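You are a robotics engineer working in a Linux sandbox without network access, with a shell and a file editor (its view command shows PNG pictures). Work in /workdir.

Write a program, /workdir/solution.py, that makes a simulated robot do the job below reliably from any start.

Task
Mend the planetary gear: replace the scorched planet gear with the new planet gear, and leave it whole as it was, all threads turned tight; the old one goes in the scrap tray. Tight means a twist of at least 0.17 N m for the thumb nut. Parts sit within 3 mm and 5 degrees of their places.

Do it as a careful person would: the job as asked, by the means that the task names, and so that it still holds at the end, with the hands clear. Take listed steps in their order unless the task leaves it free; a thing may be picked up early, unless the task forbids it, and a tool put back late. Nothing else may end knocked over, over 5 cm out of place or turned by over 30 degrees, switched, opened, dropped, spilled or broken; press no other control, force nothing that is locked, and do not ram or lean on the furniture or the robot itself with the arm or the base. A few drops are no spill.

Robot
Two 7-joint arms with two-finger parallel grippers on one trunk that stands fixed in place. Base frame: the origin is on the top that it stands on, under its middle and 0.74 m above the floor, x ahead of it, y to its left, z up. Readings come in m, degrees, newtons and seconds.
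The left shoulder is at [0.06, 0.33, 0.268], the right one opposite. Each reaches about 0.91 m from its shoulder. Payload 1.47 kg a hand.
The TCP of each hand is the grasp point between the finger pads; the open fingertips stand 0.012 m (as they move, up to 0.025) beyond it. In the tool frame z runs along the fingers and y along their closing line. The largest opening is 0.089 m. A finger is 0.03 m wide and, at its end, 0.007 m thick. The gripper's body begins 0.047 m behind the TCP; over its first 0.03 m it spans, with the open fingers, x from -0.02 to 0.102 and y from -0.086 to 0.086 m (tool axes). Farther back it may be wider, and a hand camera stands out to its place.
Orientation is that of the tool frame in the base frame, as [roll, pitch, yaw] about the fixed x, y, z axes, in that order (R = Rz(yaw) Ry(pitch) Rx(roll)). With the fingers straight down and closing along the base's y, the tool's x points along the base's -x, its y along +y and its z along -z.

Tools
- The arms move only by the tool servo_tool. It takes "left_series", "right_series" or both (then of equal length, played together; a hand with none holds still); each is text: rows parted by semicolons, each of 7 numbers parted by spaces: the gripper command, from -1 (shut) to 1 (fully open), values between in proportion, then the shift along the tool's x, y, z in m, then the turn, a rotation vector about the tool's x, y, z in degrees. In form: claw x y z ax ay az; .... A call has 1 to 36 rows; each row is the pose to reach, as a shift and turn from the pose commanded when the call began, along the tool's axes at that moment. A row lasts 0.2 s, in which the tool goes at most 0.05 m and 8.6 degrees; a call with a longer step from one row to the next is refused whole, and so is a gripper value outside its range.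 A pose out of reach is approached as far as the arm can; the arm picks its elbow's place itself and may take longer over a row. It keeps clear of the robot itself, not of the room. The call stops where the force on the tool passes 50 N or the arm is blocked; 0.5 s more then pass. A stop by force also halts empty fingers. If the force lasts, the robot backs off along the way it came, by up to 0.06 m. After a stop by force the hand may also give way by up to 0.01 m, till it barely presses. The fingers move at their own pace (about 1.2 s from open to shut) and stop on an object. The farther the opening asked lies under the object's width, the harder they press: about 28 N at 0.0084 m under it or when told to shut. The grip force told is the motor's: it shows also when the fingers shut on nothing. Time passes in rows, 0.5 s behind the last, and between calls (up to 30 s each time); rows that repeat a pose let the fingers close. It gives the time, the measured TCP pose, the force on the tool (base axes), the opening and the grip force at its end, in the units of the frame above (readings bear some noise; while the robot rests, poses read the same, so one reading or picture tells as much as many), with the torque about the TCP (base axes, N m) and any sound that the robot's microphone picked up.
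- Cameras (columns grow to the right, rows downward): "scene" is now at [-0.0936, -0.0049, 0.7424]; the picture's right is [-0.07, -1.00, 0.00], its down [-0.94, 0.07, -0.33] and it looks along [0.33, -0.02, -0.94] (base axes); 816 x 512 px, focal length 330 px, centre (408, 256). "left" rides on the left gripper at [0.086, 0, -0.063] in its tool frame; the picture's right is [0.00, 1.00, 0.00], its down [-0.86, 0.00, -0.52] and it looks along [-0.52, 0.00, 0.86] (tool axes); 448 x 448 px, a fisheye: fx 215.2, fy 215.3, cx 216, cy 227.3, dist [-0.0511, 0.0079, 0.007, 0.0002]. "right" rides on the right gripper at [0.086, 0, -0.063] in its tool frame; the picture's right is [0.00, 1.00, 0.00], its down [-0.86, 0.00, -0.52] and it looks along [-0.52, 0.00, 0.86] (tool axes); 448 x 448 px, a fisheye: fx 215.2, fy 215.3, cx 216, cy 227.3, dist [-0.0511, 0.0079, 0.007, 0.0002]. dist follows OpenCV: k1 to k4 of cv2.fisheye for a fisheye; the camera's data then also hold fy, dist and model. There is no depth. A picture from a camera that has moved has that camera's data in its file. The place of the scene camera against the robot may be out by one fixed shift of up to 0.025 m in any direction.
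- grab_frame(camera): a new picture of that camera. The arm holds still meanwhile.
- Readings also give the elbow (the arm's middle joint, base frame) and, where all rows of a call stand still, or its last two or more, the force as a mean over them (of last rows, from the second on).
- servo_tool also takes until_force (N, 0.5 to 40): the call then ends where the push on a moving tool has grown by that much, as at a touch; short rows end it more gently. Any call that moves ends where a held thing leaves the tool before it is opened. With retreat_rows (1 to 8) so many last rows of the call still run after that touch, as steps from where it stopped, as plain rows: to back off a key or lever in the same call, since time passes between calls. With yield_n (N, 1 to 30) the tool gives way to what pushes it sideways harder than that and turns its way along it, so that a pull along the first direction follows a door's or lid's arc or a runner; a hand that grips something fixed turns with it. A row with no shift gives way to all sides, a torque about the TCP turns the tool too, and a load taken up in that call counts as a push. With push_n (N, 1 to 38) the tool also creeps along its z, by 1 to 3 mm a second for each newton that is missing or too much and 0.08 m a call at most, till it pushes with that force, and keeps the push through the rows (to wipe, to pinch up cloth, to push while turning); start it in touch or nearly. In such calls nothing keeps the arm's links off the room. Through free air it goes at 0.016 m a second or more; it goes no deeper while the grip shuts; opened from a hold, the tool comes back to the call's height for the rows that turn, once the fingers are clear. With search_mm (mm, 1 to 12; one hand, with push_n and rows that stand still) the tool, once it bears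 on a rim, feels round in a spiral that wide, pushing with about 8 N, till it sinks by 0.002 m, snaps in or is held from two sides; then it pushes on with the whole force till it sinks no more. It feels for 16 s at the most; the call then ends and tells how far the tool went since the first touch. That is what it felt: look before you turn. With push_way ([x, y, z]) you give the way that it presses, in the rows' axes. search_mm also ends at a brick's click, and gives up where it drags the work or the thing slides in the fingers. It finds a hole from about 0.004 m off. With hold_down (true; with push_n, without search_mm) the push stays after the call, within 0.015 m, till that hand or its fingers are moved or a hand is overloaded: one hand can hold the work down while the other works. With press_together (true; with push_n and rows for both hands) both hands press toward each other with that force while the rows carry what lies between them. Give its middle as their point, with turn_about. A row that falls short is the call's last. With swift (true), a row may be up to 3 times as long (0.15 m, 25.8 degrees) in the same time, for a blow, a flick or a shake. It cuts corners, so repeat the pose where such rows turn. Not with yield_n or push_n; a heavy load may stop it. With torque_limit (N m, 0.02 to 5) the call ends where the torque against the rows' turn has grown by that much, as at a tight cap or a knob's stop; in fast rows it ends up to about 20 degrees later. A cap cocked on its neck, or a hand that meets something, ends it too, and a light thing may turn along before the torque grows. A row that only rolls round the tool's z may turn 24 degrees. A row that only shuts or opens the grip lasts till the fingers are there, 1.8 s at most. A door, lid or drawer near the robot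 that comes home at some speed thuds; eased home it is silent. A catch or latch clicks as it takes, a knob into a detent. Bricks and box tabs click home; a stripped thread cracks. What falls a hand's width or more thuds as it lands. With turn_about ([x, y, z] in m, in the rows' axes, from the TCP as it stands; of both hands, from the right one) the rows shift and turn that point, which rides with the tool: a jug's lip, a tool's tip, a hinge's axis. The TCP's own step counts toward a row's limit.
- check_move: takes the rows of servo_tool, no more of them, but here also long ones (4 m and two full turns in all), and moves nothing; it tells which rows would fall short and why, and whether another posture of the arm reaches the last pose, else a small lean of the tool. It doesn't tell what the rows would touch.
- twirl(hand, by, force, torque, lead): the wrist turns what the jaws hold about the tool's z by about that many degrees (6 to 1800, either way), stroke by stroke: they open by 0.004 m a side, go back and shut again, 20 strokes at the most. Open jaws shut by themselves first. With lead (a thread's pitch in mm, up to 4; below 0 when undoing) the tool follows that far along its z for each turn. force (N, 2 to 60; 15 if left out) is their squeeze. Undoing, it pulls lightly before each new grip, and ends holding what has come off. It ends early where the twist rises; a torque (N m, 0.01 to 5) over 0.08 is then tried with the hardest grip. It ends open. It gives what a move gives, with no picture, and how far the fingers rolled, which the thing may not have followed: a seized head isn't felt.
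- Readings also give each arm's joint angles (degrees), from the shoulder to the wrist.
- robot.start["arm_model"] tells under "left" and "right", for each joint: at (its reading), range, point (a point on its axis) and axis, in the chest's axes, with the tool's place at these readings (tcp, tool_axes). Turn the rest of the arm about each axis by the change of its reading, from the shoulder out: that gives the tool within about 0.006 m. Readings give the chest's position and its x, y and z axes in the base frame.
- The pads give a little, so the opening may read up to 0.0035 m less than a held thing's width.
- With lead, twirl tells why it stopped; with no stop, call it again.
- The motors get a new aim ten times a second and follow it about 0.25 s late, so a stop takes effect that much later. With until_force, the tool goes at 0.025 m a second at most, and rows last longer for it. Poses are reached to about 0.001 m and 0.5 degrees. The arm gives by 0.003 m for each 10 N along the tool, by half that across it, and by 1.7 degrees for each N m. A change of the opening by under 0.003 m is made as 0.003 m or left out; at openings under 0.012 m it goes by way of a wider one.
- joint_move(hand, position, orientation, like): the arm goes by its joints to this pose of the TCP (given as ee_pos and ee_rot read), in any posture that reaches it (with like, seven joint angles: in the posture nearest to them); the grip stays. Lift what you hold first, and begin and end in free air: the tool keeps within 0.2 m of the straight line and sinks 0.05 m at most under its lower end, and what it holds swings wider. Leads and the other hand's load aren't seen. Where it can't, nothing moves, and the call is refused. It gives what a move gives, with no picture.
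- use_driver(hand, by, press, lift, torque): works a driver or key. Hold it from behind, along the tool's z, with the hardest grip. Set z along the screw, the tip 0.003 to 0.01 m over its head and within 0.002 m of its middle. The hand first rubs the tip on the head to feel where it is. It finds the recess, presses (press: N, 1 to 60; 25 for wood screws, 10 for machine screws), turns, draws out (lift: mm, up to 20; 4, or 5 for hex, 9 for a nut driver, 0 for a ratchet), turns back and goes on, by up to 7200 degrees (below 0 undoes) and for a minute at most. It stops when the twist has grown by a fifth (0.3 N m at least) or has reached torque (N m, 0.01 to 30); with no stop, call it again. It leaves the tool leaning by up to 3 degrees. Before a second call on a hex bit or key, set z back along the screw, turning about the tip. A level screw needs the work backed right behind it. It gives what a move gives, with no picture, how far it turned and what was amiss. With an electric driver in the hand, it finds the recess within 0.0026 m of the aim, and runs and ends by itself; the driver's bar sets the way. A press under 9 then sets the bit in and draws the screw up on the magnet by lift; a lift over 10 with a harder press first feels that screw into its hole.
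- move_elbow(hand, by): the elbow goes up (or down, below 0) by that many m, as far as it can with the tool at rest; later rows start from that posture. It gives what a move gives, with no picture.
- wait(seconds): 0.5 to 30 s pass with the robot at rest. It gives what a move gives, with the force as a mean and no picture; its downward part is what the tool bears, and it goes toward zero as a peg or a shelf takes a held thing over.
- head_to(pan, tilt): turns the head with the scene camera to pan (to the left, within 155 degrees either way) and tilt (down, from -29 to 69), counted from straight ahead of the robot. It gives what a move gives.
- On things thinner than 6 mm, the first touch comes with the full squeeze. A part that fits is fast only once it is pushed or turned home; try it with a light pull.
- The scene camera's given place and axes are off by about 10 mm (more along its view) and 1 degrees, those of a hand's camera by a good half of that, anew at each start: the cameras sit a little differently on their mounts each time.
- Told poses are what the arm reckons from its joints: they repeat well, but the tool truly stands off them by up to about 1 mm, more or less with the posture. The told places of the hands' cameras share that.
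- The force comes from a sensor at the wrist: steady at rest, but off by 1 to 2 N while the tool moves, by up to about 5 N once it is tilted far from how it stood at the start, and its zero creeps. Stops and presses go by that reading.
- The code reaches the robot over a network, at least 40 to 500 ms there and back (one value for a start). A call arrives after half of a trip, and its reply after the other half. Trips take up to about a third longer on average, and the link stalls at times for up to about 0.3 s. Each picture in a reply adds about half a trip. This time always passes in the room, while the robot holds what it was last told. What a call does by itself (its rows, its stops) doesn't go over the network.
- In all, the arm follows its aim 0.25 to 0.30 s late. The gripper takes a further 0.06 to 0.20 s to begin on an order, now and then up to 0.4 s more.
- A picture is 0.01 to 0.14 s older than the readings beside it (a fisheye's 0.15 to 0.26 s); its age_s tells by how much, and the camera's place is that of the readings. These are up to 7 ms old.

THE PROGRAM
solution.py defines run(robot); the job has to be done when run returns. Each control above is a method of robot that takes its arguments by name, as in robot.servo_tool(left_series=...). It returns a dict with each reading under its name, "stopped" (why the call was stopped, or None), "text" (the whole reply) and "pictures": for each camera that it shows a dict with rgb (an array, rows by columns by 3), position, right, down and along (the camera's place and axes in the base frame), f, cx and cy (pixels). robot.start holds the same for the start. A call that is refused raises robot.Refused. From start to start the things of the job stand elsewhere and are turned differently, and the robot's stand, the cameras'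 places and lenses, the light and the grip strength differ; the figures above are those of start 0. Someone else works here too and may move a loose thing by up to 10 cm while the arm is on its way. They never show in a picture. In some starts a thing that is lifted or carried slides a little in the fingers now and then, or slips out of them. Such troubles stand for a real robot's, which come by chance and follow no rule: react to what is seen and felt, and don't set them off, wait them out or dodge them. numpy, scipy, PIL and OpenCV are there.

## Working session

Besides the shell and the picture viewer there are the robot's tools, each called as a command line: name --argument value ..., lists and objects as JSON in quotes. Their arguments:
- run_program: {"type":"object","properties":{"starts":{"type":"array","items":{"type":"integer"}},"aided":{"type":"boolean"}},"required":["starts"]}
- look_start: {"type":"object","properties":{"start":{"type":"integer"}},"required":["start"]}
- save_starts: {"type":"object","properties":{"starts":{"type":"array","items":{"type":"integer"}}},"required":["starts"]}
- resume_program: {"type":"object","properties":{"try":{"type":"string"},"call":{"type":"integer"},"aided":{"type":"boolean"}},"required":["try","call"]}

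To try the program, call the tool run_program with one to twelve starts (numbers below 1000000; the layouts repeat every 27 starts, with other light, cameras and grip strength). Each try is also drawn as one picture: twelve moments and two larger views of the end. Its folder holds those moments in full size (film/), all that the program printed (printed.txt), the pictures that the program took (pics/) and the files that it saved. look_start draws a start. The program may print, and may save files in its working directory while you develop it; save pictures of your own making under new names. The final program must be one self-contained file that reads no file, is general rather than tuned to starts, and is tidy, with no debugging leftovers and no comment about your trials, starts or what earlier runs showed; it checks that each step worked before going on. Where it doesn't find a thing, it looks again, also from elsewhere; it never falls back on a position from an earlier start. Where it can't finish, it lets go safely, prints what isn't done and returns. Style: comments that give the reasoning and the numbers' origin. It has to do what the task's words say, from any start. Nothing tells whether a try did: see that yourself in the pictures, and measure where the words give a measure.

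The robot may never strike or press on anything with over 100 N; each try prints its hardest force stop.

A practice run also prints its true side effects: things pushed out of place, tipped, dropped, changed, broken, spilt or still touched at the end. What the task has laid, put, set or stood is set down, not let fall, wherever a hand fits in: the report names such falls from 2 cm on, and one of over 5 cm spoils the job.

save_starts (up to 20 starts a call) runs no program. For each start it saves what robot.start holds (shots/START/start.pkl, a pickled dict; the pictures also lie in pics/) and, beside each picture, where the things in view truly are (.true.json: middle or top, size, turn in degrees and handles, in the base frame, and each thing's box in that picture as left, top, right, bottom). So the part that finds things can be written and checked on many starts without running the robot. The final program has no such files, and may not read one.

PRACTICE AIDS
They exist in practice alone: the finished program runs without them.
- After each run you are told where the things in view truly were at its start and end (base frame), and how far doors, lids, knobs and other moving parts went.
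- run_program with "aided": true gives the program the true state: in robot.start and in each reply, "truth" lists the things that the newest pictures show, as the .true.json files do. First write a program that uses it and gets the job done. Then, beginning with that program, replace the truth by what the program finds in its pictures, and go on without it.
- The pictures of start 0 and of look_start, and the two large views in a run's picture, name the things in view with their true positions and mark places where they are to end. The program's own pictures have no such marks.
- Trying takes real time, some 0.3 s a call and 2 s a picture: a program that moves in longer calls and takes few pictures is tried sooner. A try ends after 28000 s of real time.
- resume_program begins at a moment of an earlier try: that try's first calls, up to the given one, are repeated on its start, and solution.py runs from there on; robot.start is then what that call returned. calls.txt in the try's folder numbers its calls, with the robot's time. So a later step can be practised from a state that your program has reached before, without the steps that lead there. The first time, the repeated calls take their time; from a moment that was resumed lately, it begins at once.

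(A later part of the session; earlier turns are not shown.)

View /workdir/runs/042_start90/film.png

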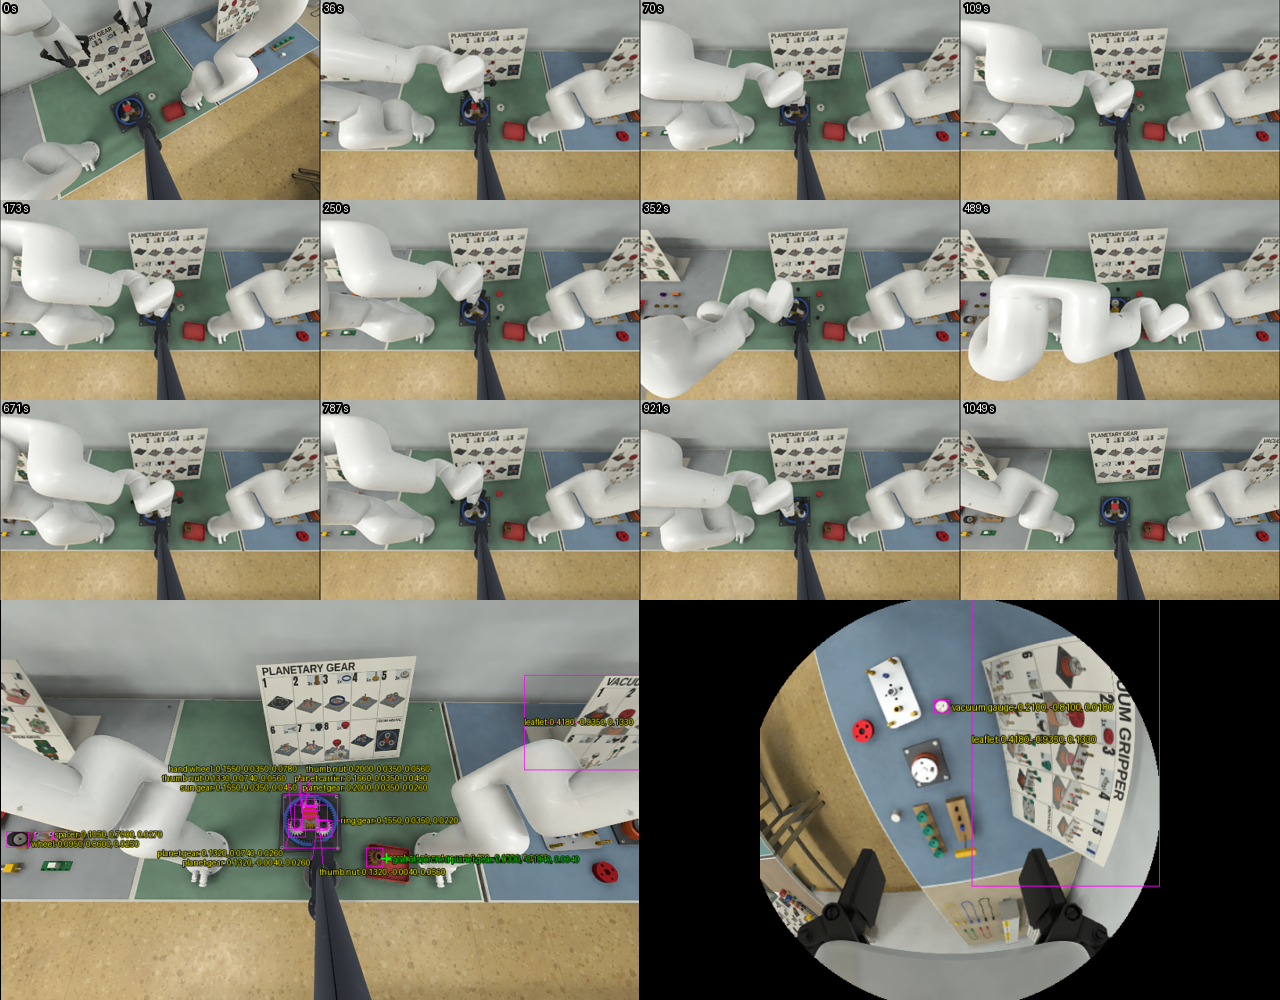

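```bash
cd /workdir && wc -l src/*.py && cat src/d_job.py
```

```text
  136 src/a_head.py
  493 src/b_vision.py
  322 src/c_arm.py
  875 src/d_job.py
   67 src/z_dev.py
 1893 total
# ---------------------------------------------------------------------------------- the job

@dataclass
class Part:
    kind: Kind
    stud: float = None        # azimuth of its stud; None for the parts on the sun's shaft
    place: np.ndarray = None  # where it was last known to be loose; None while it is in the gear
    turn: float = 0.0         # azimuth of a tooth or arm; for the wheel, its turn since it came off
    twist: float = 0.0        # in N m, to which a nut has been tightened
    astray: bool = False      # it is somewhere about `place`, and may lie anyhow
    balks: list = field(default_factory=list)  # the tool's angles and the width of each grip that failed


@dataclass
class Hold:
    """How a part sits in the fingers."""
    part: Part
    hang: float          # its foot below the TCP
    offset: np.ndarray   # its middle from the TCP, in the axes of a tool at yaw 0
    turn: float          # its turn against the tool's yaw
    pitch: float = 0.0   # of the tool, for setting it down

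    def tool_pose(self, xy, foot, yaw):
        return pose(xy - turned(self.offset, yaw), foot + self.hang, yaw, self.pitch)

    def points(self):
        """Points all over the part's top and underside, in the tool's frame."""
        kind = self.part.kind
        disc = [self.offset + radius * unit(angle) for radius in np.linspace(0, kind.radius, 5)
                for angle in range(0, 360, 15)]
        points = [(*xy, z - self.hang) for xy in disc for z in (0, kind.height)]
        return np.array(points) @ tool_axes(pose((0, 0), 0, 0, self.pitch))


def best_grip(part, middle, axes, piece, yaw, pitch):
    """Cost, tool pose and hold for taking a part that lies anyhow by one of its round pieces, or None.

    The fingers close level and across the part's axis, so that the hand rights it by changing its
    pitch, as far as the bench allows; what tilt is left takes another round.
    """
    kind, axis, (radius, bottom, top) = part.kind, axes[:, 2], piece
    skew = abs(axis[:2] @ unit(yaw + 90))
    if skew > 0.2:
        return None
    upright = wrap(pitch + azimuth([axis[2], axis[:2] @ unit(yaw)]))
    tool = tool_axes(pose((0, 0), 0, yaw, pitch))
    ends = {end: tool_axes(pose((0, 0), 0, 0, end)) for end in np.clip(upright, END_PITCHES, PITCHES[-1])}
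    # In the tool's axes, from the piece's middle: the part's middle, its body, and the piece's axis.
    centre = (kind.height - bottom - top) / 2 * axis @ tool
    body = centre + np.linspace(solid(kind), np.roll(solid(kind), 9, 1), 5).reshape(-1, 3) @ axes.T @ tool
    spine = np.linspace(-0.5, 0.5, 9)[:, None] * (top - bottom) * axis @ tool
    hand, tip, ways = hand_points(2 * radius), fingertip(2 * radius), []
    for x, z, end in itertools.product((0, -0.008, 0.008), tip - np.array([0.01, 0.007, 0.004, 0.002, -0.001]), ends):
        spot = np.array([x, 0, z])
        at = np.r_[middle - tool @ (spot + centre), yaw, pitch, 0]
        # The pads must bear on 6 mm of the piece, and nothing wider may come between the fingers.
        reach = tip - 0.004 * abs(math.sin(math.radians(upright)))
        held = (top - bottom) * np.mean((abs(x + spine[:, 0]) < 0.012) & (z + spine[:, 2] < reach))
        wider = (abs(body[:, 1]) > radius + 0.004) & (abs(x + body[:, 0]) < 0.016) & (z + body[:, 2] < tip + 0.001)
        if held > 0.006 and not wider.any() and at[2] + (hand @ tool[2]).min() > 0.002:
            hang = -((spot + body) @ ends[end][2]).min()
            drop = max(-(hand @ ends[end][2]).min() - hang, 0)
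            # In m of crowding: 10 degrees of tilt left count as 2 mm, and so does a drop of 3 mm at the end.
            cost = (2e-4 * abs(upright - end) + 0.7 * drop + 0.4 * max(0.011 - held, 0) + 0.1 * (abs(x) + z - tip)
                    + 3e-5 * (abs(pitch) + abs(end)) + 0.005 * skew + 1e-5 * abs(yaw)
                    + sum(0.01 if length(wrap(at[3:] - angles)) < 20 else 0.003
                          for angles, width in part.balks if width == 2 * radius))
            offset = (ends[end] @ (spot + centre))[:2] * [1, 0]
            ways.append((cost, at, Hold(part, hang + drop, offset, part.turn - yaw, end)))
    return min(ways, key=lambda way: way[0], default=None)


# Beyond these pitches the hand's body would reach lower than its fingers.
PITCHES = (-25, -12, 0, 12, 25, 38, 50, 60)
# Setting down, a part that hangs low leaves room for more. An upturned planet needs that,
# as it falls back onto its hub unless it is turned by over 80 degrees at one go.
END_PITCHES = (-25, -42)
# How much wider than a fallen part the fingers open: its place is known to 3 mm.
CLEARANCE = 0.011
# Where to try next when a part bears on a rim: rings of 0.7 and 1.4 mm round the aim.
PROBES = [np.zeros(2)] * 2 + [0.0007 * ring * unit(60 * k / ring) for ring in (1, 2) for k in range(6 * ring)]
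# Degrees of one stroke on a nut: six rows of pure roll.
STROKE = 143
# At each step. Righting a nut that lies on its head alone takes five.
ATTEMPTS = 20


class Job:
    def __init__(self, robot):
        self.robot = robot
        self.arms = [Arm(robot, 'left'), Arm(robot, 'right')]
        self.arm = self.bench = self.hold = None
        self.wheel, self.carrier, self.old, self.new = Part(WHEEL), Part(CARRIER), Part(OLD), Part(NEW)
        self.nuts = [Part(NUT) for _ in range(3)]
        self.parts = [self.wheel, *self.nuts, self.carrier, self.old, self.new]

    # ------------------------------------------------------------ getting to know the bench

    def survey(self):
        """Find the gear and what belongs to it; failing that, from another side and with the other hand."""
        for attempt, (pan, tilt) in enumerate(((0, 69), (0, 50), (40, 60), (-40, 60))):
            try:
                for arm in self.arms:
                    arm.stand_by()
                self.robot.head_to(pan=pan, tilt=tilt)
                self.robot.wait(seconds=0.5)
                return self.take_stock(View(self.robot.grab_frame(camera='scene')['pictures']['scene']), attempt % 2)
            except Trouble as trouble:
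                note('MISHAP survey', repr(trouble))
                mishap = trouble
        raise mishap

    def take_stock(self, scene, swap_arms):
        """Place things roughly by the scene camera, then finely by a hand's."""
        # The patch searched is all that both arms can reach in front of the robot.
        ring = find_ring(scene, np.array([0.25, 0]), 0.4)
        if ring is None:
            raise Trouble('the planetary gear is not to be seen')
        centre = ring[0]
        scene.learn_mat(centre)
        spares, tray = find_shapes(scene, NEW, centre, 0.45), find_tray(scene, centre, 0.45)
        # An arm can't work close to its own base, so the one across from the spare gear begins.
        far_side = spares[0] if spares else tray[0] if tray else centre
        self.bring_in(self.arms[int(far_side[1] > centre[1]) ^ swap_arms], centre)
        views = self.calibrate(centre)

        # The scene camera is out by up to 0.035 m; the ring shows by how much.
        shift = centre - self.arm.centre
        # What that camera has missed is searched for later, beginning over the gear.
        self.new.place = spares[0] - shift if spares else self.arm.centre
        self.bench = Bench(self.arm.centre, tray[0] - shift if tray else self.arm.centre, views, scene, shift)
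        for nut, stud in zip(self.nuts, find_studs(views, self.arm.centre)):
            nut.stud = stud
        self.old.stud = self.new.stud = self.carrier.turn = self.nuts[0].stud

    def bring_in(self, arm, centre):
        """Put an arm to work over the gear, at a height from which its camera takes in the mat round it."""
        if self.arm not in (None, arm):
            self.arm.stand_by()
        self.arm = arm
        arm.lift_clear()
        arm.swing(pose(centre + [0.05, 0], 0.36, 0))
        arm.go(pose(centre, 0.22, 0), opening=WIDE)

    def calibrate(self, centre):
        """Calibrate the hand camera on the ring gear; returns the views taken."""
        arm = self.arm
        views = [arm.look()]
        ring = find_ring(views[0], centre, 0.09)
        if ring is None:
            raise Trouble('the hand camera does not see the ring gear')
        # Rolls show where the tool's axis lies, shifts give the scale and the camera's own roll.
        for shift, z, yaw in (((0, 0), 0.135, 0), ((0, -0.04), 0.135, -65), ((0.04, 0), 0.135, -65),
                              ((0, 0.04), 0.135, -65), ((0, 0.04), 0.135, 0), ((0, 0.04), 0.135, 65),
                              ((0.04, 0), 0.135, 65), ((0, -0.04), 0.135, 65), ((0, -0.04), 0.135, 0),
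                              ((0, 0), 0.112, 0)):
            path = line(arm.aim, pose(ring[0] + shift, z, yaw))
            if arm.can(path):
                arm.follow(path)
                views.append(arm.look())
        arm.rise(TRAVEL)
        arm.mount, arm.centre = fit_mount([view.picture for view in views], ring[0])
        for view in views:
            view.place, view.axes = view.mounted(arm.mount)
        views[0].learn_mat(arm.centre)
        arm.mat = views[0].mat
        for view in views:
            view.mat = arm.mat
        return views

    def seat(self, part):
        return self.arm.centre + (0 if part.stud is None else STUD_RADIUS * unit(part.stud))

    def others(self, part):
        """Kind and middle of each other part whose place is known, the two sound planets included."""
        known = [(NEW, np.r_[self.seat(nut), NEW.seat + NEW.height / 2]) for nut in self.nuts[1:]]
        for other in self.parts:
            if other is not part and not other.astray:
                xy, foot = (self.seat(other), other.kind.seat) if other.place is None else (other.place, 0)
                known.append((other.kind, np.r_[xy, foot + other.kind.height / 2]))
        return known

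    def heights(self, part):
        """The bench's heights, with the shaft, the studs and all parts but this one."""
        posts = [(self.arm.centre, 0.008, SHAFT_TOP)] + [(self.seat(nut), 0.006, STUD_TOP) for nut in self.nuts]
        posts += [(middle[:2], radius + 0.001, middle[2] - kind.height / 2 + top)
                  for kind, middle in self.others(part) for radius, _, top in kind.stack]
        if self.carrier.place is None:
            posts += [(self.arm.centre + out * unit(nut.stud), ARM_HALF + 0.002, CARRIER.seat + CARRIER.waist)
                      for nut in self.nuts for out in (0.025, 0.035, STUD_RADIUS)]
        elif part is not self.carrier:
            posts.append((self.carrier.place, CARRIER.radius, CARRIER.waist))
        return self.bench.heights(posts)

    def room(self, part):
        """How far each place on the bench is from anything but this part."""
        return ndimage.distance_transform_edt(self.heights(part) == 0) * Bench.STEP

    # ------------------------------------------------------------ getting about

    def floor(self, poses):
        """The TCP's least heights on its way. A load goes as low as it safely can, 6 mm over the
        ring and all that is higher, so that it has not far to fall if it slips."""
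        points = hand_points(self.arm.read('finger_gap'))
        if self.hold is None:
            low = TRAVEL + 0.035 * self.carrier.astray  # a fallen carrier may stand on edge
        else:
            points = np.r_[points, self.hold.points()]
            heights = ndimage.maximum_filter(self.heights(self.hold.part).clip(RING_TOP), 5)
            low = np.minimum(poses[:, 2] + self.bench.clashes(poses, points, heights) + 0.006, TRAVEL + 0.02)
        # Only the leaflet stands higher than the gear.
        return np.maximum(low, poses[:, 2] + self.bench.clashes(poses, points, self.bench.leaflet) + 0.006)

    def approach(self, poses, opening=SHUT):
        """Go over the first of these poses that is in reach, and return that pose."""
        for at in poses:
            path = self.arm.route(at, opening, self.floor, 0.04 if self.hold is None else 0.015)
            if path is not None:
                self.arm.follow(path, opening)
                return at
        raise OutOfReach('the arm does not get there')

    def crowding(self, poses, part, opening):
        """For each pose, how far the open hand may reach into things round the part, with 5 mm to spare.

        What comes within 4 and 12 mm of it sideways counts too, but less.
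        """
        heights, points = self.heights(part), hand_points(opening)
        return sum(weight * (self.bench.clashes(poses, points, ndimage.maximum_filter(heights, size)) + 0.005).clip(0)
                   for size, weight in ((1, 0.7), (3, 0.2), (7, 0.1)))

    def ranked(self, poses, part, limit=np.inf):
        """The roomiest poses first, and among equals those with the least yaw."""
        crowding = self.crowding(poses, part, part.kind.opening)
        return [poses[k] for k in np.argsort(crowding + [abs(at[3]) * 1e-5 for at in poses]) if crowding[k] < limit]

    @staticmethod
    def like_yaws(turn, period):
        """The yaws within 120 degrees that differ from turn by whole periods, the least first."""
        return sorted((yaw for yaw in wrap(turn + np.arange(0, 360, period)) if abs(yaw) < 121), key=abs)

    # ------------------------------------------------------------ finding and taking

    def sight(self, view, part, within):
        """The part's middle and turn in this view. Other nuts and the plate's bolts are passed over."""
        others = [p.place for p in self.parts if p is not part and p.kind is part.kind and p.place is not None]
        found = [(centre, turn) for centre, turn in find_loose(view, part.kind, part.place, within)
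                 if all(length(centre - other) > 0.01 for other in others)
                 and self.bench.lookup(self.bench.off_plate, centre) > 0.004]
        return found[0] if found else None

    def search(self, find):
        """Look all round from above until find(view) gives something."""
        for z, shift in ((0.2, 0.05), (0.16, 0.11), (0.3, 0.05)):
            for yaw in (0, 45, 85, -45, -85):
                try:
                    self.approach([pose(self.arm.centre + shift * unit(yaw), z, yaw)], WIDE)
                except OutOfReach:
                    continue
                if found := find(self.arm.look()):
                    return found
        return None

    def stand_over(self, part):
        """Bring the open hand 0.04 m over a loose part and measure it there; returns the grip pose."""
        arm, kind, over = self.arm, part.kind, None
        for _ in range(8):
            if over is None:
                self.bench.mark(part.place, kind.radius + 0.003, True)
                poses = [pose(part.place, kind.hang, yaw) for yaw in arm.yaws(part.place)]
                # The wheel is best taken from the side from which the wrist can put it back turned as it was.
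< truncated lines 279-577 >
....waist)['brown']
        area = (brown & (abs(inside) < TRAY_HALF - 0.003).all(-1)).sum() * 0.002 ** 2
        note('in tray', area / (math.pi * OLD.radius ** 2))
        return area > 0.7 * math.pi * OLD.radius ** 2

    def scrap(self, part):
        """Lay the old planet in the tray."""
        arm = self.arm
        if part.astray and self.in_tray(arm.look()):
            return
        if part.place is None:
            self.take_off(part)
        else:
            self.stand_on_mat(part)
            self.pick_up(part)
        tray, at = (self.bench.tray, 0), None
        for _ in range(6):
            if at is None:
                at = self.approach(self.tray_poses(*tray))
            view, now = arm.look(), arm.pose()
            view.hide(now[:3] + self.hold.points() * [1.3, 1.3, 1] @ tool_axes(now).T)
            found = find_tray(view, self.bench.tray, 0.13)
            note('tray', tray, found, at, now[2] - at[2])
            if found is None:
                # The search goes high, so the planet waits on the mat meanwhile.
                self.park()
                found = self.search(lambda view: find_tray(view, self.bench.tray, 0.4))
                if found is None:
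                    raise Trouble('the scrap tray is not to be seen')
                self.pick_up(part)
            elif length(found[0] - tray[0]) < 0.005 and abs(wrap(found[1] - tray[1], 180)) < 9:
                break
            tray, self.bench.tray, at = found, found[0], None
        else:
            raise Trouble('the scrap tray does not stay in its place')
        part.place = self.set_down(at)[:2]
        arm.lift(TRAVEL)
        if not self.confirm(self.in_tray, part.place):
            raise Astray('the scorched planet is not in the tray')

    # ------------------------------------------------------------ putting together

    def hover(self, yaws):
        """Hold the part over its seat and see that it has not slid; returns the yaw and the view."""
        hold, kind = self.hold, self.hold.part.kind
        at = self.approach([hold.tool_pose(self.seat(hold.part), kind.seat, yaw) for yaw in yaws])
        view, seen = self.inspect(hold.part, hold.hang)
        note('hover', kind.name, hold.offset, seen, self.arm.pose()[2] - hold.hang)
        # From one camera a slide along the fingers looks like one across them, so the grip is made anew.
        if seen is None or length(seen - hold.offset) > 0.0012:
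            raise Trouble(f'the {kind.name} has slid in the fingers')
        hold.offset = seen
        return at[3], view

    def probe(self, yaw, rim, inside, force):
        """Find the hole: set the part down, a little aside each time, until its foot passes below
        `inside`. It is lifted off the rim between tries, as dragging would tilt it in the fingers."""
        arm, hold = self.arm, self.hold
        for aside in PROBES:
            arm.settle(hold.tool_pose(self.seat(hold.part) + aside, rim + 0.003, yaw))
            foot = arm.touch(hold.hang + inside - 0.004, force, 0.002) - hold.hang
            note('probe', hold.part.kind.name, aside, 'foot', foot, 'F', arm.read('ft_force'))
            if foot < inside:
                return
            if foot > rim + 0.0012:
                # Nothing stands higher than the rim, so the part must reach lower than it did.
                hold.hang += foot - rim
                raise Trouble(f'the {hold.part.kind.name} has shifted in the fingers')
            arm.rise(hold.hang + rim + 0.004, 0.01)
        raise Trouble(f'the {hold.part.kind.name} does not find its place')

    def wiggle_home(self, swings):
        """Lower the part on its pin. Where teeth or studs bear it, rock it until it drops in."""
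        arm, hold = self.arm, self.hold
        seat = hold.part.kind.seat
        for swing in (0, *swings):
            if swing:
                turns = swing * np.array([1, 2, 3, 2, 1, 0, -1, -2, -3, -2, -1, 0]) / 3
                arm.play([(SHUT, arm.aim + TURN * by) for by in turns], push_n=3)
            foot = arm.touch(hold.hang + seat - 0.003, 4) - hold.hang
            note('home', hold.part.kind.name, swing, foot - seat, 'F', arm.read('ft_force'))
            if foot < seat + 0.0015:
                return
        raise Trouble(f'the {hold.part.kind.name} does not go home')

    def hand_over(self):
        """From here on the gear holds the part: after a mishap it must be taken off like any other."""
        self.hold.part.place, self.hold = None, None

    def let_go(self, kind):
        self.arm.fingers(kind.opening)
        self.arm.rise(TRAVEL, 0.02)

    def check_top(self, part, within):
        """Seen aslant, a part that sits too high seems shifted by over half as much."""
        seat = self.seat(part)

        def sits(view):
            top = find_top(view, part.kind, seat, part.kind.seat)
            note('fitted', part.kind.name, None if top is None else top - seat)
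            return top is not None and length(top - seat) < within

        if not self.confirm(sits, seat):
            raise Trouble(f'the {part.kind.name} does not sit in its place')

    def turn_in_hand(self, view):
        at, hold = self.arm.pose(), self.hold
        return find_turn(view, hold.part.kind, at[:2] + turned(hold.offset, at[3]), at[2] - hold.hang)

    def fit_planet(self, part):
        arm, tooth = self.arm, 360 / TEETH
        yaw, view = self.hover(self.like_yaws(part.stud, 180))
        mesh, turn, seen = meshing_turn(view, arm.centre, part.stud), yaw + self.hold.turn, self.turn_in_hand(view)
        note('planet turn', None if seen is None else wrap(seen - turn, tooth))
        # It may have turned as it was gripped, but between the fingers its teeth show only to 2 degrees.
        if seen is not None and abs(wrap(seen - turn, tooth)) > 2.5:
            turn = seen
        # The bronze bush, 0.038 high, is the tight place; the other gears' teeth come 8 mm lower.
        self.probe(yaw + wrap(mesh - turn, tooth), 0.038, 0.033, 3)
        self.wiggle_home((5, 10, 10))
        self.hand_over()
        # Rocking drives the other gears as well, so the planet turns them back to where they stood.
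        for _ in range(3):
            off = wrap(meshing_turn(arm.look(), arm.centre, part.stud) - mesh, tooth)
            note('train off', off)
            if abs(off) < 2:
                break
            arm.play([(SHUT, arm.aim - TURN * off)] * 2)
        self.let_go(NEW)

    def fit_carrier(self, part):
        arm, hold, stud = self.arm, self.hold, self.nuts[0].stud
        # Its arms are alike, but where the wrist easily allows it each goes back on its own stud.
        yaw, view = self.hover(sorted(self.like_yaws(stud - hold.turn, 120),
                                      key=lambda yaw: abs(yaw) > 100 or abs(wrap(yaw + hold.turn - stud)) > 60))
        turn = self.turn_in_hand(view)
        note('carrier turn', None if turn is None else wrap(stud - turn, 120))
        if turn is not None:
            yaw += wrap(stud - turn, 120)
        self.probe(yaw, SHAFT_TOP, SHAFT_TOP - 0.006, 3)
        arm.lower(hold.hang + STUD_TOP + 0.003)
        self.wiggle_home((2, 4, 7))
        self.hand_over()
        self.let_go(CARRIER)
        # Turned far enough, it would have come down just as deep beside the studs.
        turn = find_turn(arm.look(), CARRIER, arm.centre, CARRIER.seat)
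        note('fitted carrier', None if turn is None else wrap(stud - turn, 120))
        part.turn = stud if turn is None else turn
        if abs(wrap(part.turn - stud, 120)) > 4:
            raise Trouble('the carrier has missed the studs')

    def fit_wheel(self, part):
        """The wheel snaps onto the shaft at about 18 N; at 27 N the pads would slip down it."""
        arm, hang = self.arm, self.hold.hang
        yaw = self.hover([float(np.clip(wrap(-self.hold.turn), -limit, limit)) for limit in (120, 86, 0)])[0]
        self.probe(yaw, SHAFT_TOP, SHAFT_TOP - 0.003, 4)
        arm.touch(hang + WHEEL.seat - 0.003, 4)
        arm.play([(SHUT, arm.aim)] * 12, push_n=24)
        snapped = 'snap' in arm.reply['text']
        note('wheel', snapped, arm.pose()[2] - hang - WHEEL.seat, arm.read('ft_force'))
        arm.play([(SHUT, arm.aim + UP * GIVE * arm.read('ft_force')[2])] * 2)
        if not snapped and not arm.holds_fast():
            raise Trouble('the hand wheel does not snap on')
        self.hand_over()
        part.turn = 0
        self.let_go(WHEEL)
        self.check_top(part, 0.003)

    def fit_nut(self, part):
        arm, hold = self.arm, self.hold
        self.hover([STROKE / 2])
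        self.probe(STROKE / 2, STUD_TOP, STUD_TOP - 0.0017, 3)
        if not arm.can(roll(arm.aim, -STROKE)):
            raise OutOfReach('the wrist has no room to turn the nut')
        self.hand_over()
        # 1 mm too deep is a push of 3 N, which makes the thread catch.
        begin = arm.aim - UP * 0.001
        # The 5.7 mm of thread take 15 strokes; the last ones go slowly, to stop soon at the seat.
        for stroke in range(24):
            path = line(begin, begin - TURN * STROKE, turn=23.9 if stroke < 11 else 10)
            stopped = arm.play([(SHUT, at) for at in [begin, *path]], **({} if stroke < 11 else {'torque_limit': 0.16}))
            if stroke == 3 and not arm.holds_fast():
                self.hold, part.place = hold, self.seat(part)
                raise Trouble('the thread of a thumb nut does not catch')
            begin = pose(self.seat(part), max(begin[2] - LEAD * STROKE / 360, NUT.seat + hold.hang), STROKE / 2)
            self.wind_back(begin)
            if stopped:
                note('screw', stroke)
                part.twist = self.tighten()
                if part.twist:
                    break
                self.wind_back(begin)
        else:
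            raise Trouble('a thumb nut does not come tight')
        self.let_go(NUT)
        self.check_top(part, 0.0015)

    def wind_back(self, begin):
        """Let go of the nut, turn the wrist back and grip anew."""
        arm = self.arm
        back = [arm.aim, *roll(arm.aim, begin[3] - arm.aim[3]), begin]
        arm.play([(NUT.opening, at) for at in back] + [(SHUT, begin)])

    def tighten(self):
        """Turn on in steps of 4 degrees (0.04 N m each) until the twist is safely over 0.17 N m.

        A reading scatters by 0.02 N m and may be off by 0.03. Under a weak grip the pads ride over
        the nut's facets, so there it is the peak that counts. Returns that twist, or 0 short of it.
        """
        arm, twists, peak = self.arm, [0], 0
        for step in range(30):
            arm.play([(SHUT, arm.aim - TURN * 4)])
            twists.append(float(arm.read('torque')[2]))
            peak = max(peak, np.mean(twists[-2:]))
            if peak > (0.265 if step < 20 else 0.225):
                note('tighten', ' '.join('%.2f' % t for t in twists))
                return peak
        note('tighten FAILED', ' '.join('%.2f' % t for t in twists))
        return 0.0

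    def fit(self, part):
        """Put a part into the gear. It is always taken from the mat, where the grip can be measured."""
        self.stand_on_mat(part)
        self.pick_up(part)
        {NEW: self.fit_planet, CARRIER: self.fit_carrier, NUT: self.fit_nut, WHEEL: self.fit_wheel}[part.kind](part)

    # ------------------------------------------------------------ the whole

    def draw_back(self, part):
        """Open the fingers just enough to be free of the part, and go straight up."""
        arm = self.arm
        arm.fingers(min(max(part.kind.opening, arm.read('finger_gap') + 0.008), WIDE))
        arm.lift(TRAVEL)
        # Yawing a pitched hand would wind the arm up into its joints' ends.
        arm.play([(arm.opening, at) for at in line(arm.aim, pose(arm.aim, *arm.aim[2:4]))])

    def persist(self, step, part):
        """Do a step. After a mishap get clear, and go at it again from wherever the part is by then."""
        mishap, change_arms = None, False
        for attempt in range(1, ATTEMPTS + 1):
            try:
                if mishap and self.hold is None:
                    self.draw_back(part)
                elif mishap:
                    self.park()
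                if change_arms:
                    self.bring_in(self.arms[self.arm is self.arms[0]], self.bench.centre)
                    change_arms = False
                elif self.arm.tangled():
                    self.bring_in(self.arm, self.bench.centre)
                if self.arm.centre is None:
                    self.calibrate(self.bench.centre)
                return step(part)
            except (Trouble, self.robot.Refused) as trouble:
                note('MISHAP', part.kind.name, repr(trouble))
                if isinstance(trouble, Astray):
                    if self.hold is not None or part.place is None:
                        part.place = self.arm.pose()[:2]
                    self.hold, part.astray = None, True
                elif mishap and self.hold is None and part.place is not None:
                    part.astray = True
                # Where one arm fails again and again, the other brings its own posture and camera.
                change_arms |= isinstance(trouble, OutOfReach) or attempt % 6 == 0
                mishap = trouble
        raise mishap

    def work(self):
        """Returns what is left undone."""
        steps = [(f'take off the {part.kind.name}', self.stand_on_mat, part)
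                 for part in (self.wheel, *self.nuts, self.carrier)]
        steps += [('scrap the scorched planet', self.scrap, self.old)]
        steps += [(f'fit the {part.kind.name}', self.fit, part)
                  for part in (self.new, self.carrier, *self.nuts, self.wheel)]
        try:
            self.survey()
            while steps:
                self.persist(*steps[0][1:])
                steps.pop(0)
        except Exception as trouble:  # whatever it is, the hand must still let go safely
            note('GIVE UP', repr(trouble), traceback.format_exc()[-150:])
            print('Giving up:', trouble)
        return [text for text, _, _ in steps]

    def leave(self):
        """Put down what may still be in the hand, and take the arm away."""
        arm = self.arm
        with contextlib.suppress(Trouble, self.robot.Refused):
            if self.hold is not None:
                for _ in range(4):
                    arm.touch(arm.aim[2] - 0.04, 3)
                    if arm.reply['stopped']:
                        break
        with contextlib.suppress(Trouble, self.robot.Refused):
            arm.fingers(min(arm.read('finger_gap') + 0.012, WIDE))
            arm.stand_by()


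def run(robot):
    job = Job(robot)
    undone = job.work()
    if job.arm is not None:
        job.leave()
    if undone:
        print('Not done:', ', '.join(undone))
    else:
        print('The planetary gear is mended. Thumb nuts:', ', '.join(f'{nut.twist:.2f} N m' for nut in job.nuts))
```

```bash
cd /workdir && sed -n 276,582p src/d_job.py
```

```text
            self.bench.renew(view, arm.aim[:2])
            found = self.sight(view, part, 0.13)
            if found is None:
                found, over = self.search(lambda view: self.sight(view, part, 0.35)), None
                if found is None:
                    raise Astray(f'the {kind.name} is not to be seen')
            if length(found[0] - part.place) > 0.012:
                note('moved', kind.name, part.place, found[0])
                self.bench.mark(part.place, kind.radius, True)
                over = None
            part.place = found[0]
            if kind is not WHEEL:
                # A picture tells the turn only up to a whole arm, or six teeth.
                part.turn += wrap(found[1] - part.turn, 120)
            if over is not None:
                over = pose(part.place, kind.hang, over[3])
                if arm.aim[2] < over[2] + 0.045:
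                    return over
                arm.go(pose(over, arm.aim[2], over[3]), opening=kind.opening + 0.02)
                arm.lower(over[2] + 0.04)
        raise Trouble(f'the {kind.name} does not stay in its place')

    def close_on(self, kind, width=None, slack=0.003):
        """Shut the fingers; returns the tool's pose, which may have crept by 1 mm before they touched."""
        gap = self.arm.fingers(SHUT)
        note('margin', 'gap', 1000 * (gap - (width or kind.width)), kind.name)
        if abs(gap - (width or kind.width)) > slack:
            raise Trouble(f'the fingers did not close on the {kind.name}')
        return self.arm.pose()

    def inspect(self, part, hang):
        """A view, and in it the middle of the part in the hand, from the TCP; None if its top is elsewhere."""
        view, at = self.arm.look(), self.arm.pose()
        top = find_top(view, part.kind, at[:2], at[2] - hang)
        return view, None if top is None else turned(top - at[:2], -at[3])

    def pick_up(self, part):
        """Take a part that stands on the mat."""
        arm, kind = self.arm, part.kind
        over = self.stand_over(part)
        arm.go(pose(over, arm.aim[2], over[3]), opening=kind.opening)
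        arm.lower(over[2])
        at = self.close_on(kind)
        # The fingers centre the part along their closing line.
        expected = turned(part.place - at[:2], -at[3]) * [1, 0]
        seen = self.inspect(part, at[2])[1]
        note('picked', kind.name, 'expected', expected, 'seen', seen)
        self.hold = Hold(part, at[2], expected if seen is None else seen, part.turn - at[3])
        self.bench.mark(part.place, kind.radius + 0.006, True)
        arm.rise(at[2] + 0.01, 0.005)

    def take_off(self, part):
        """Lift a part off its stud or shaft; after a slip it may be perched higher than its seat."""
        arm, kind, seat = self.arm, part.kind, self.seat(part)
        z = kind.seat + kind.hang
        if kind is NUT:
            yaws = [-STROKE / 2]
        elif kind in (OLD, NEW):
            # The fingers close along the ring, where there is room for them.
            yaws = self.like_yaws(part.stud, 180)
        else:
            yaws = self.like_yaws(part.turn, 120) if kind is CARRIER else [0]
        at = self.approach([pose(seat, z, yaw) for yaw in yaws], kind.opening)
        if kind is NUT and not arm.can([at, *roll(at, STROKE)]):
            raise OutOfReach('the wrist has no room to turn the nut')
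        arm.settle(at + UP * 0.02)
        if (landed := arm.touch(z, 4, 0.005)) > z + 0.002:
            arm.rise(landed + 0.003)
        at = self.close_on(kind)
        hang = min(at[2] - kind.seat, kind.hang + 0.001)
        seen = self.inspect(part, hang)[1]
        note('gripped', kind.name, 'expected', turned(seat - at[:2], -at[3]), 'seen', seen, 'above', at[2] - z)
        if kind is NUT:
            self.unscrew()
        part.place, part.astray = seat, False
        self.hold = Hold(part, hang, np.zeros(2) if seen is None else seen, part.turn - at[3])
        self.pull_free(hang + 0.006 + (SHAFT_TOP if part.stud is None else STUD_TOP))

    def pull_free(self, z):
        """Lift the part, or leave it where it is if it resists. Only the wheel's push fit takes a firm pull."""
        part = self.hold.part
        if self.arm.touch(z, 32 if part.kind is WHEEL else 10, 0.004) < z - 0.003:
            self.hold, part.astray = None, True
            raise Trouble(f'the {part.kind.name} sticks')

    def unscrew(self):
        """Turn the nut off, which takes some 16 strokes. After each, a pull of 3 mm tells if it is free."""
        arm = self.arm
        start, rows = arm.aim.copy(), []
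        for stroke in range(24):
            begin = start + UP * LEAD * stroke * STROKE / 360
            end = begin + TURN * STROKE
            rows += [(SHUT, at) for at in [begin, *roll(begin, STROKE), end + UP * 0.003, end + UP * 0.003]]
            if stopped := arm.play(rows):
                raise Trouble(stopped)
            if arm.read('ft_force')[2] > -2.5 and not arm.holds_fast():
                note('unscrewed', stroke)
                return
            end = end + UP * LEAD * STROKE / 360
            rows = [(SHUT, end)] + [(NUT.opening, at) for at in [end, *roll(end, -STROKE)]]
        raise Trouble('a thumb nut does not come off')

    def stand_on_mat(self, part):
        """See that a part stands upright on the mat, wherever it is now."""
        if part.astray:
            self.retrieve(part)
        elif part.place is None:
            self.take_off(part)
        if self.hold is not None:
            self.park()

    # ------------------------------------------------------------ getting back what has gone astray

    def look_round(self, near):
        """Views of a place from three sides; close to the robot's body, from further off."""
        arm, views = self.arm, []
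        for yaw in (-80, 0, 80):
            with contextlib.suppress(OutOfReach):
                self.approach([pose(near + share * (arm.centre + [0.05, 0] - near), 0.135, yaw * swing)
                               for share in (0, 0.25, 0.5) for swing in (1, 0.6)], WIDE)
                views.append(arm.look())
                self.bench.renew(views[-1], near)
        for view in views:
            self.bench.add(view)
        return views

    def confirm(self, test, near):
        """Whether a view of a place passes the test: from where the hand is, or else from another side."""
        return test(self.arm.look()) or any(map(test, self.look_round(near)))

    def lie_in(self, views, part, near):
        """The part's middle and axes as these views show them, or None."""
        kind, bench, seat = part.kind, self.bench, self.seat(part)
        if kind is NUT and sum(find_top(view, NUT, seat, NUT.seat + 0.005) is not None for view in views) > 1:
            return np.r_[seat, NUT.seat + NUT.height / 2], np.eye(3)
        # Things of a like colour say neither yes nor no, nor does what may hide a small nut.
        spin = Rotation.from_euler('z', self.carrier.turn, degrees=True).as_matrix()
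        alike = [1.1 * solid(other) @ spin.T + middle for other, middle in self.others(part)
                 if kind in (other, NUT) or {other, kind} == {NEW, CARRIER}]
        alike += {NUT: [[drum(bench.corners, 0.002, 0, PLATE_TOP)]],
                  WHEEL: [[drum([bench.tray], length(TRAY_HALF), 0, TRAY_RIM)]]}.get(kind, [])
        for view, piece in itertools.product(views, itertools.chain(*alike)):
            view.hide(piece)
        barred = (bench.heights() > 0.05) | (bench.leaflet > 0) | (kind is NUT) & (bench.off_plate < 0.005)
        return find_lying(views, kind, near, lambda places: bench.lookup(barred, places),
                          lambda place: bench.lookup(bench.off_plate, place) > 0) if len(views) > 1 else None

    def locate(self, part):
        """Find a part however it lies: first where it was last, then all over the mat."""
        last, tiles = part.place, grid(self.arm.centre, 0.3, 0.15).reshape(-1, 2)
        on_mat = self.bench.lookup(ndimage.uniform_filter(1. * self.bench.free, 37), tiles) > 0.15
        tiles = tiles[on_mat | (length(tiles - self.arm.centre) < 0.01)]
        for near in [last, *sorted(tiles, key=lambda tile: length(tile - last))]:
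            lie = self.lie_in(self.look_round(near), part, near)
            if lie and length(lie[0][:2] - near) > 0.04:
                lie = self.lie_in(self.look_round(lie[0][:2]), part, lie[0][:2])
            if lie:
                part.place = lie[0][:2]
                return lie
        raise Lost(f'the {part.kind.name} is nowhere to be seen')

    def grips(self, part, middle, axes):
        """Ways to take a part that lies anyhow, the best first, as (pose, hold, width)."""
        ways = []
        for piece in part.kind.stack:
            width = 2 * piece[0]
            some = [way for yaw in self.arm.yaws(middle, 11.25) for pitch in PITCHES
                    if width > 0.02 and (way := best_grip(part, middle, axes, piece, yaw, pitch))]
            if some:
                crowding = self.crowding([at for _, at, _ in some], part, width + CLEARANCE)
                # Past the 5 mm to spare the hand would bump into something, which no righting makes up for.
                crowding += 3 * (crowding - 0.005).clip(0)
                ways += [(cost + more, at, hold, width) for (cost, at, hold), more in zip(some, crowding)]
        return [way[1:] for way in sorted(ways, key=lambda way: way[0])]

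    def retrieve(self, part):
        """Get hold of a part that has gone astray or is hard to get at."""
        arm, kind = self.arm, part.kind
        middle, axes = self.locate(part)
        note('FALLEN', kind.name, middle, axes[:, 2])
        if length(middle[:2] - self.seat(part)) < 0.012 and middle[2] < kind.seat + kind.height / 2 + 0.006:
            if kind is CARRIER:
                part.turn = azimuth(axes[:, 0])
            return self.take_off(part)
        self.bench.mark(middle[:2], kind.radius + 0.004, True)
        for at, hold, width in self.grips(part, middle, axes):
            with contextlib.suppress(OutOfReach):
                self.approach([at], width + CLEARANCE)
                break
        else:
            raise OutOfReach(f'the {kind.name} lies where the hand does not get at it')
        note('grip', at, hold.hang, hold.offset, hold.pitch, width)
        part.balks.append((at[3:], width))
        arm.lower(at[2] + 0.008)
        landed = arm.touch(at[2], 3, 0.002)
        if landed > at[2] + 0.006:
            raise Trouble('the hand met something on its way down')
        if arm.reply['stopped']:
            arm.rise(landed + 0.002)
        hold.hang += self.close_on(kind, width, 0.005)[2] - at[2]
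        self.hold = hold
        self.pull_free(at[2] + 0.03)
        part.astray, part.balks = False, []

    # ------------------------------------------------------------ putting down

    def free_spots(self, part):
        """Spots on the mat with room for the part and the fingers, the handiest first."""
        xy, kind = self.bench.xy, part.kind
        spare = self.room(part) - max(kind.radius, kind.opening / 2 + 0.014)
        # An upright hand needs 0.2 m from the arms' bases and 0.12 m from the mast;
        # with 0.09 m more, the part is still in reach after someone has moved it.
        leeway = np.min([length(xy) - 0.12] + [length(xy - arm.base) - 0.2 for arm in self.arms], 0)
        # What is put down aslant may topple, and wants more room.
        plenty = 0.022 + 0.0006 * abs(self.hold.pitch)
        cost = length(xy - self.seat(part)) - 3 * np.minimum(spare, plenty) - np.minimum(leeway, 0.09)
        # The hand's body sweeps 0.14 m round the TCP, from 0.08 m up.
        cost += ndimage.gaussian_filter(1. * (self.bench.leaflet > 0.08), 0.07 / Bench.STEP)
        cost[(spare < 0.006) | (leeway < 0) | (xy[..., 0] < 0.05)] = np.inf
        while np.isfinite(cost.min()):
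            spot = xy.reshape(-1, 2)[cost.argmin()]
            cost[length(xy - spot) < 0.025] = np.inf
            yield spot

    def set_down(self, at):
        """Lower the part until it is borne, let go and draw back; returns the pose at which it was let go."""
        arm = self.arm
        # A part may have slid by 4 mm in the fingers, and a perched one sits up to 6 mm high in them.
        # One that is held aslant may have swung as well.
        arm.lower(at[2] + 0.008 + 0.0004 * abs(self.hold.pitch))
        arm.touch(at[2] - 0.012, 2, 0.002)
        end = arm.pose()
        note('set down', self.hold.part.kind.name, end[2] - at[2], bool(arm.reply['stopped']))
        arm.fingers(arm.read('finger_gap') + 0.016)
        self.hold = None
        arm.lift(end[2] + 0.04)
        return end

    def park(self):
        """Stand the part in the hand on a free spot of the mat."""
        hold, arm = self.hold, self.arm
        part, kind = hold.part, hold.part.kind
        for spot, _ in zip(self.free_spots(part), range(25)):
            poses = [hold.tool_pose(spot, 0, yaw) for yaw in arm.yaws(spot)]
            try:
                at = self.approach(self.ranked(poses, part, 0.004)[:6])
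            except OutOfReach:
                continue
            view, now = arm.look(), arm.pose()
            view.hide(now[:3] + hold.points() * [1.3, 1.3, 1] @ tool_axes(now).T)
            self.bench.renew(view, spot)
            if self.bench.lookup(self.room(part), spot) > kind.radius + 0.004:
                break
        else:
            raise Trouble(f'there is no room to put the {kind.name} down')
        note('over spot', kind.name, spot, at[3], now[2] - at[2])
        # Should something unseen be in the way, the next try goes elsewhere.
        self.bench.mark(spot, 0.015, False)
        end = self.set_down(at)
        part.place, part.turn = end[:2] + turned(hold.offset, end[3]), end[3] + hold.turn
        # What a steeply pitched hand has put down may lie anyhow, and needs a look from all sides.
        found = self.sight(arm.look(), part, 0.03) if abs(hold.pitch) < 20 else None
        note('parked', found, part.place, part.turn)
        if found is None:
            raise Astray(f'the {kind.name} is not seen to stand where it was put')
        part.place = found[0]

    def tray_poses(self, centre, turn):
        """Ways to hold the old planet on the tray's floor, upright if that can be reached.

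        Close to an arm's base the hand must lean away from it; the planet then stands on its rim.
        """
        hold, poses, costs = self.hold, [], []
        base = min((arm.base for arm in self.arms), key=lambda base: length(centre - base))
        play = TRAY_HALF - 0.003 - 0.025 - 0.008  # less the wall, the planet and a margin
        away = turned(centre - base, -turn)
        for share in (0, 1):
            spot = centre + turned(share * play * np.clip(2 * away / length(away), -1, 1), turn)
            for tilt in (0, 12, 24, 34):
                for yaw in np.arange(-88, 89, 22):
                    at = pose(spot, 0, yaw, *(tilt * unit(azimuth(base - centre) - yaw)))
                    at[:3] -= tool_axes(at) @ [hold.offset[0], -hold.offset[1], hold.hang]
                    at[2] += TRAY_FLOOR + 0.025 * math.sin(math.radians(tilt))
                    poses.append(at)
                    costs.append(tilt * 3e-4 + share * 2e-3 + abs(yaw) * 2e-5)
        costs = costs + np.maximum(self.crowding(poses, self.old, OLD.opening) - 0.007, 0)
        return [poses[k] for k in np.argsort(costs)]

    def in_tray(self, view):
        """Whether this view shows the old planet in the tray."""
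        tray = find_tray(view, self.bench.tray, 0.13)
        if tray is None:
            return False
        inside = grid((0, 0), TRAY_HALF[0], 0.002)
        brown = view.masks(tray[0] + turned(inside, tray[1]), TRAY_FLOOR + OLD.waist)['brown']
        area = (brown & (abs(inside) < TRAY_HALF - 0.003).all(-1)).sum() * 0.002 ** 2
        note('in tray', area / (math.pi * OLD.radius ** 2))
        return area > 0.7 * math.pi * OLD.radius ** 2

    def scrap(self, part):
        """Lay the old planet in the tray."""
        arm = self.arm
        if part.astray and self.in_tray(arm.look()):
            return
        if part.place is None:
            self.take_off(part)
        else:
```

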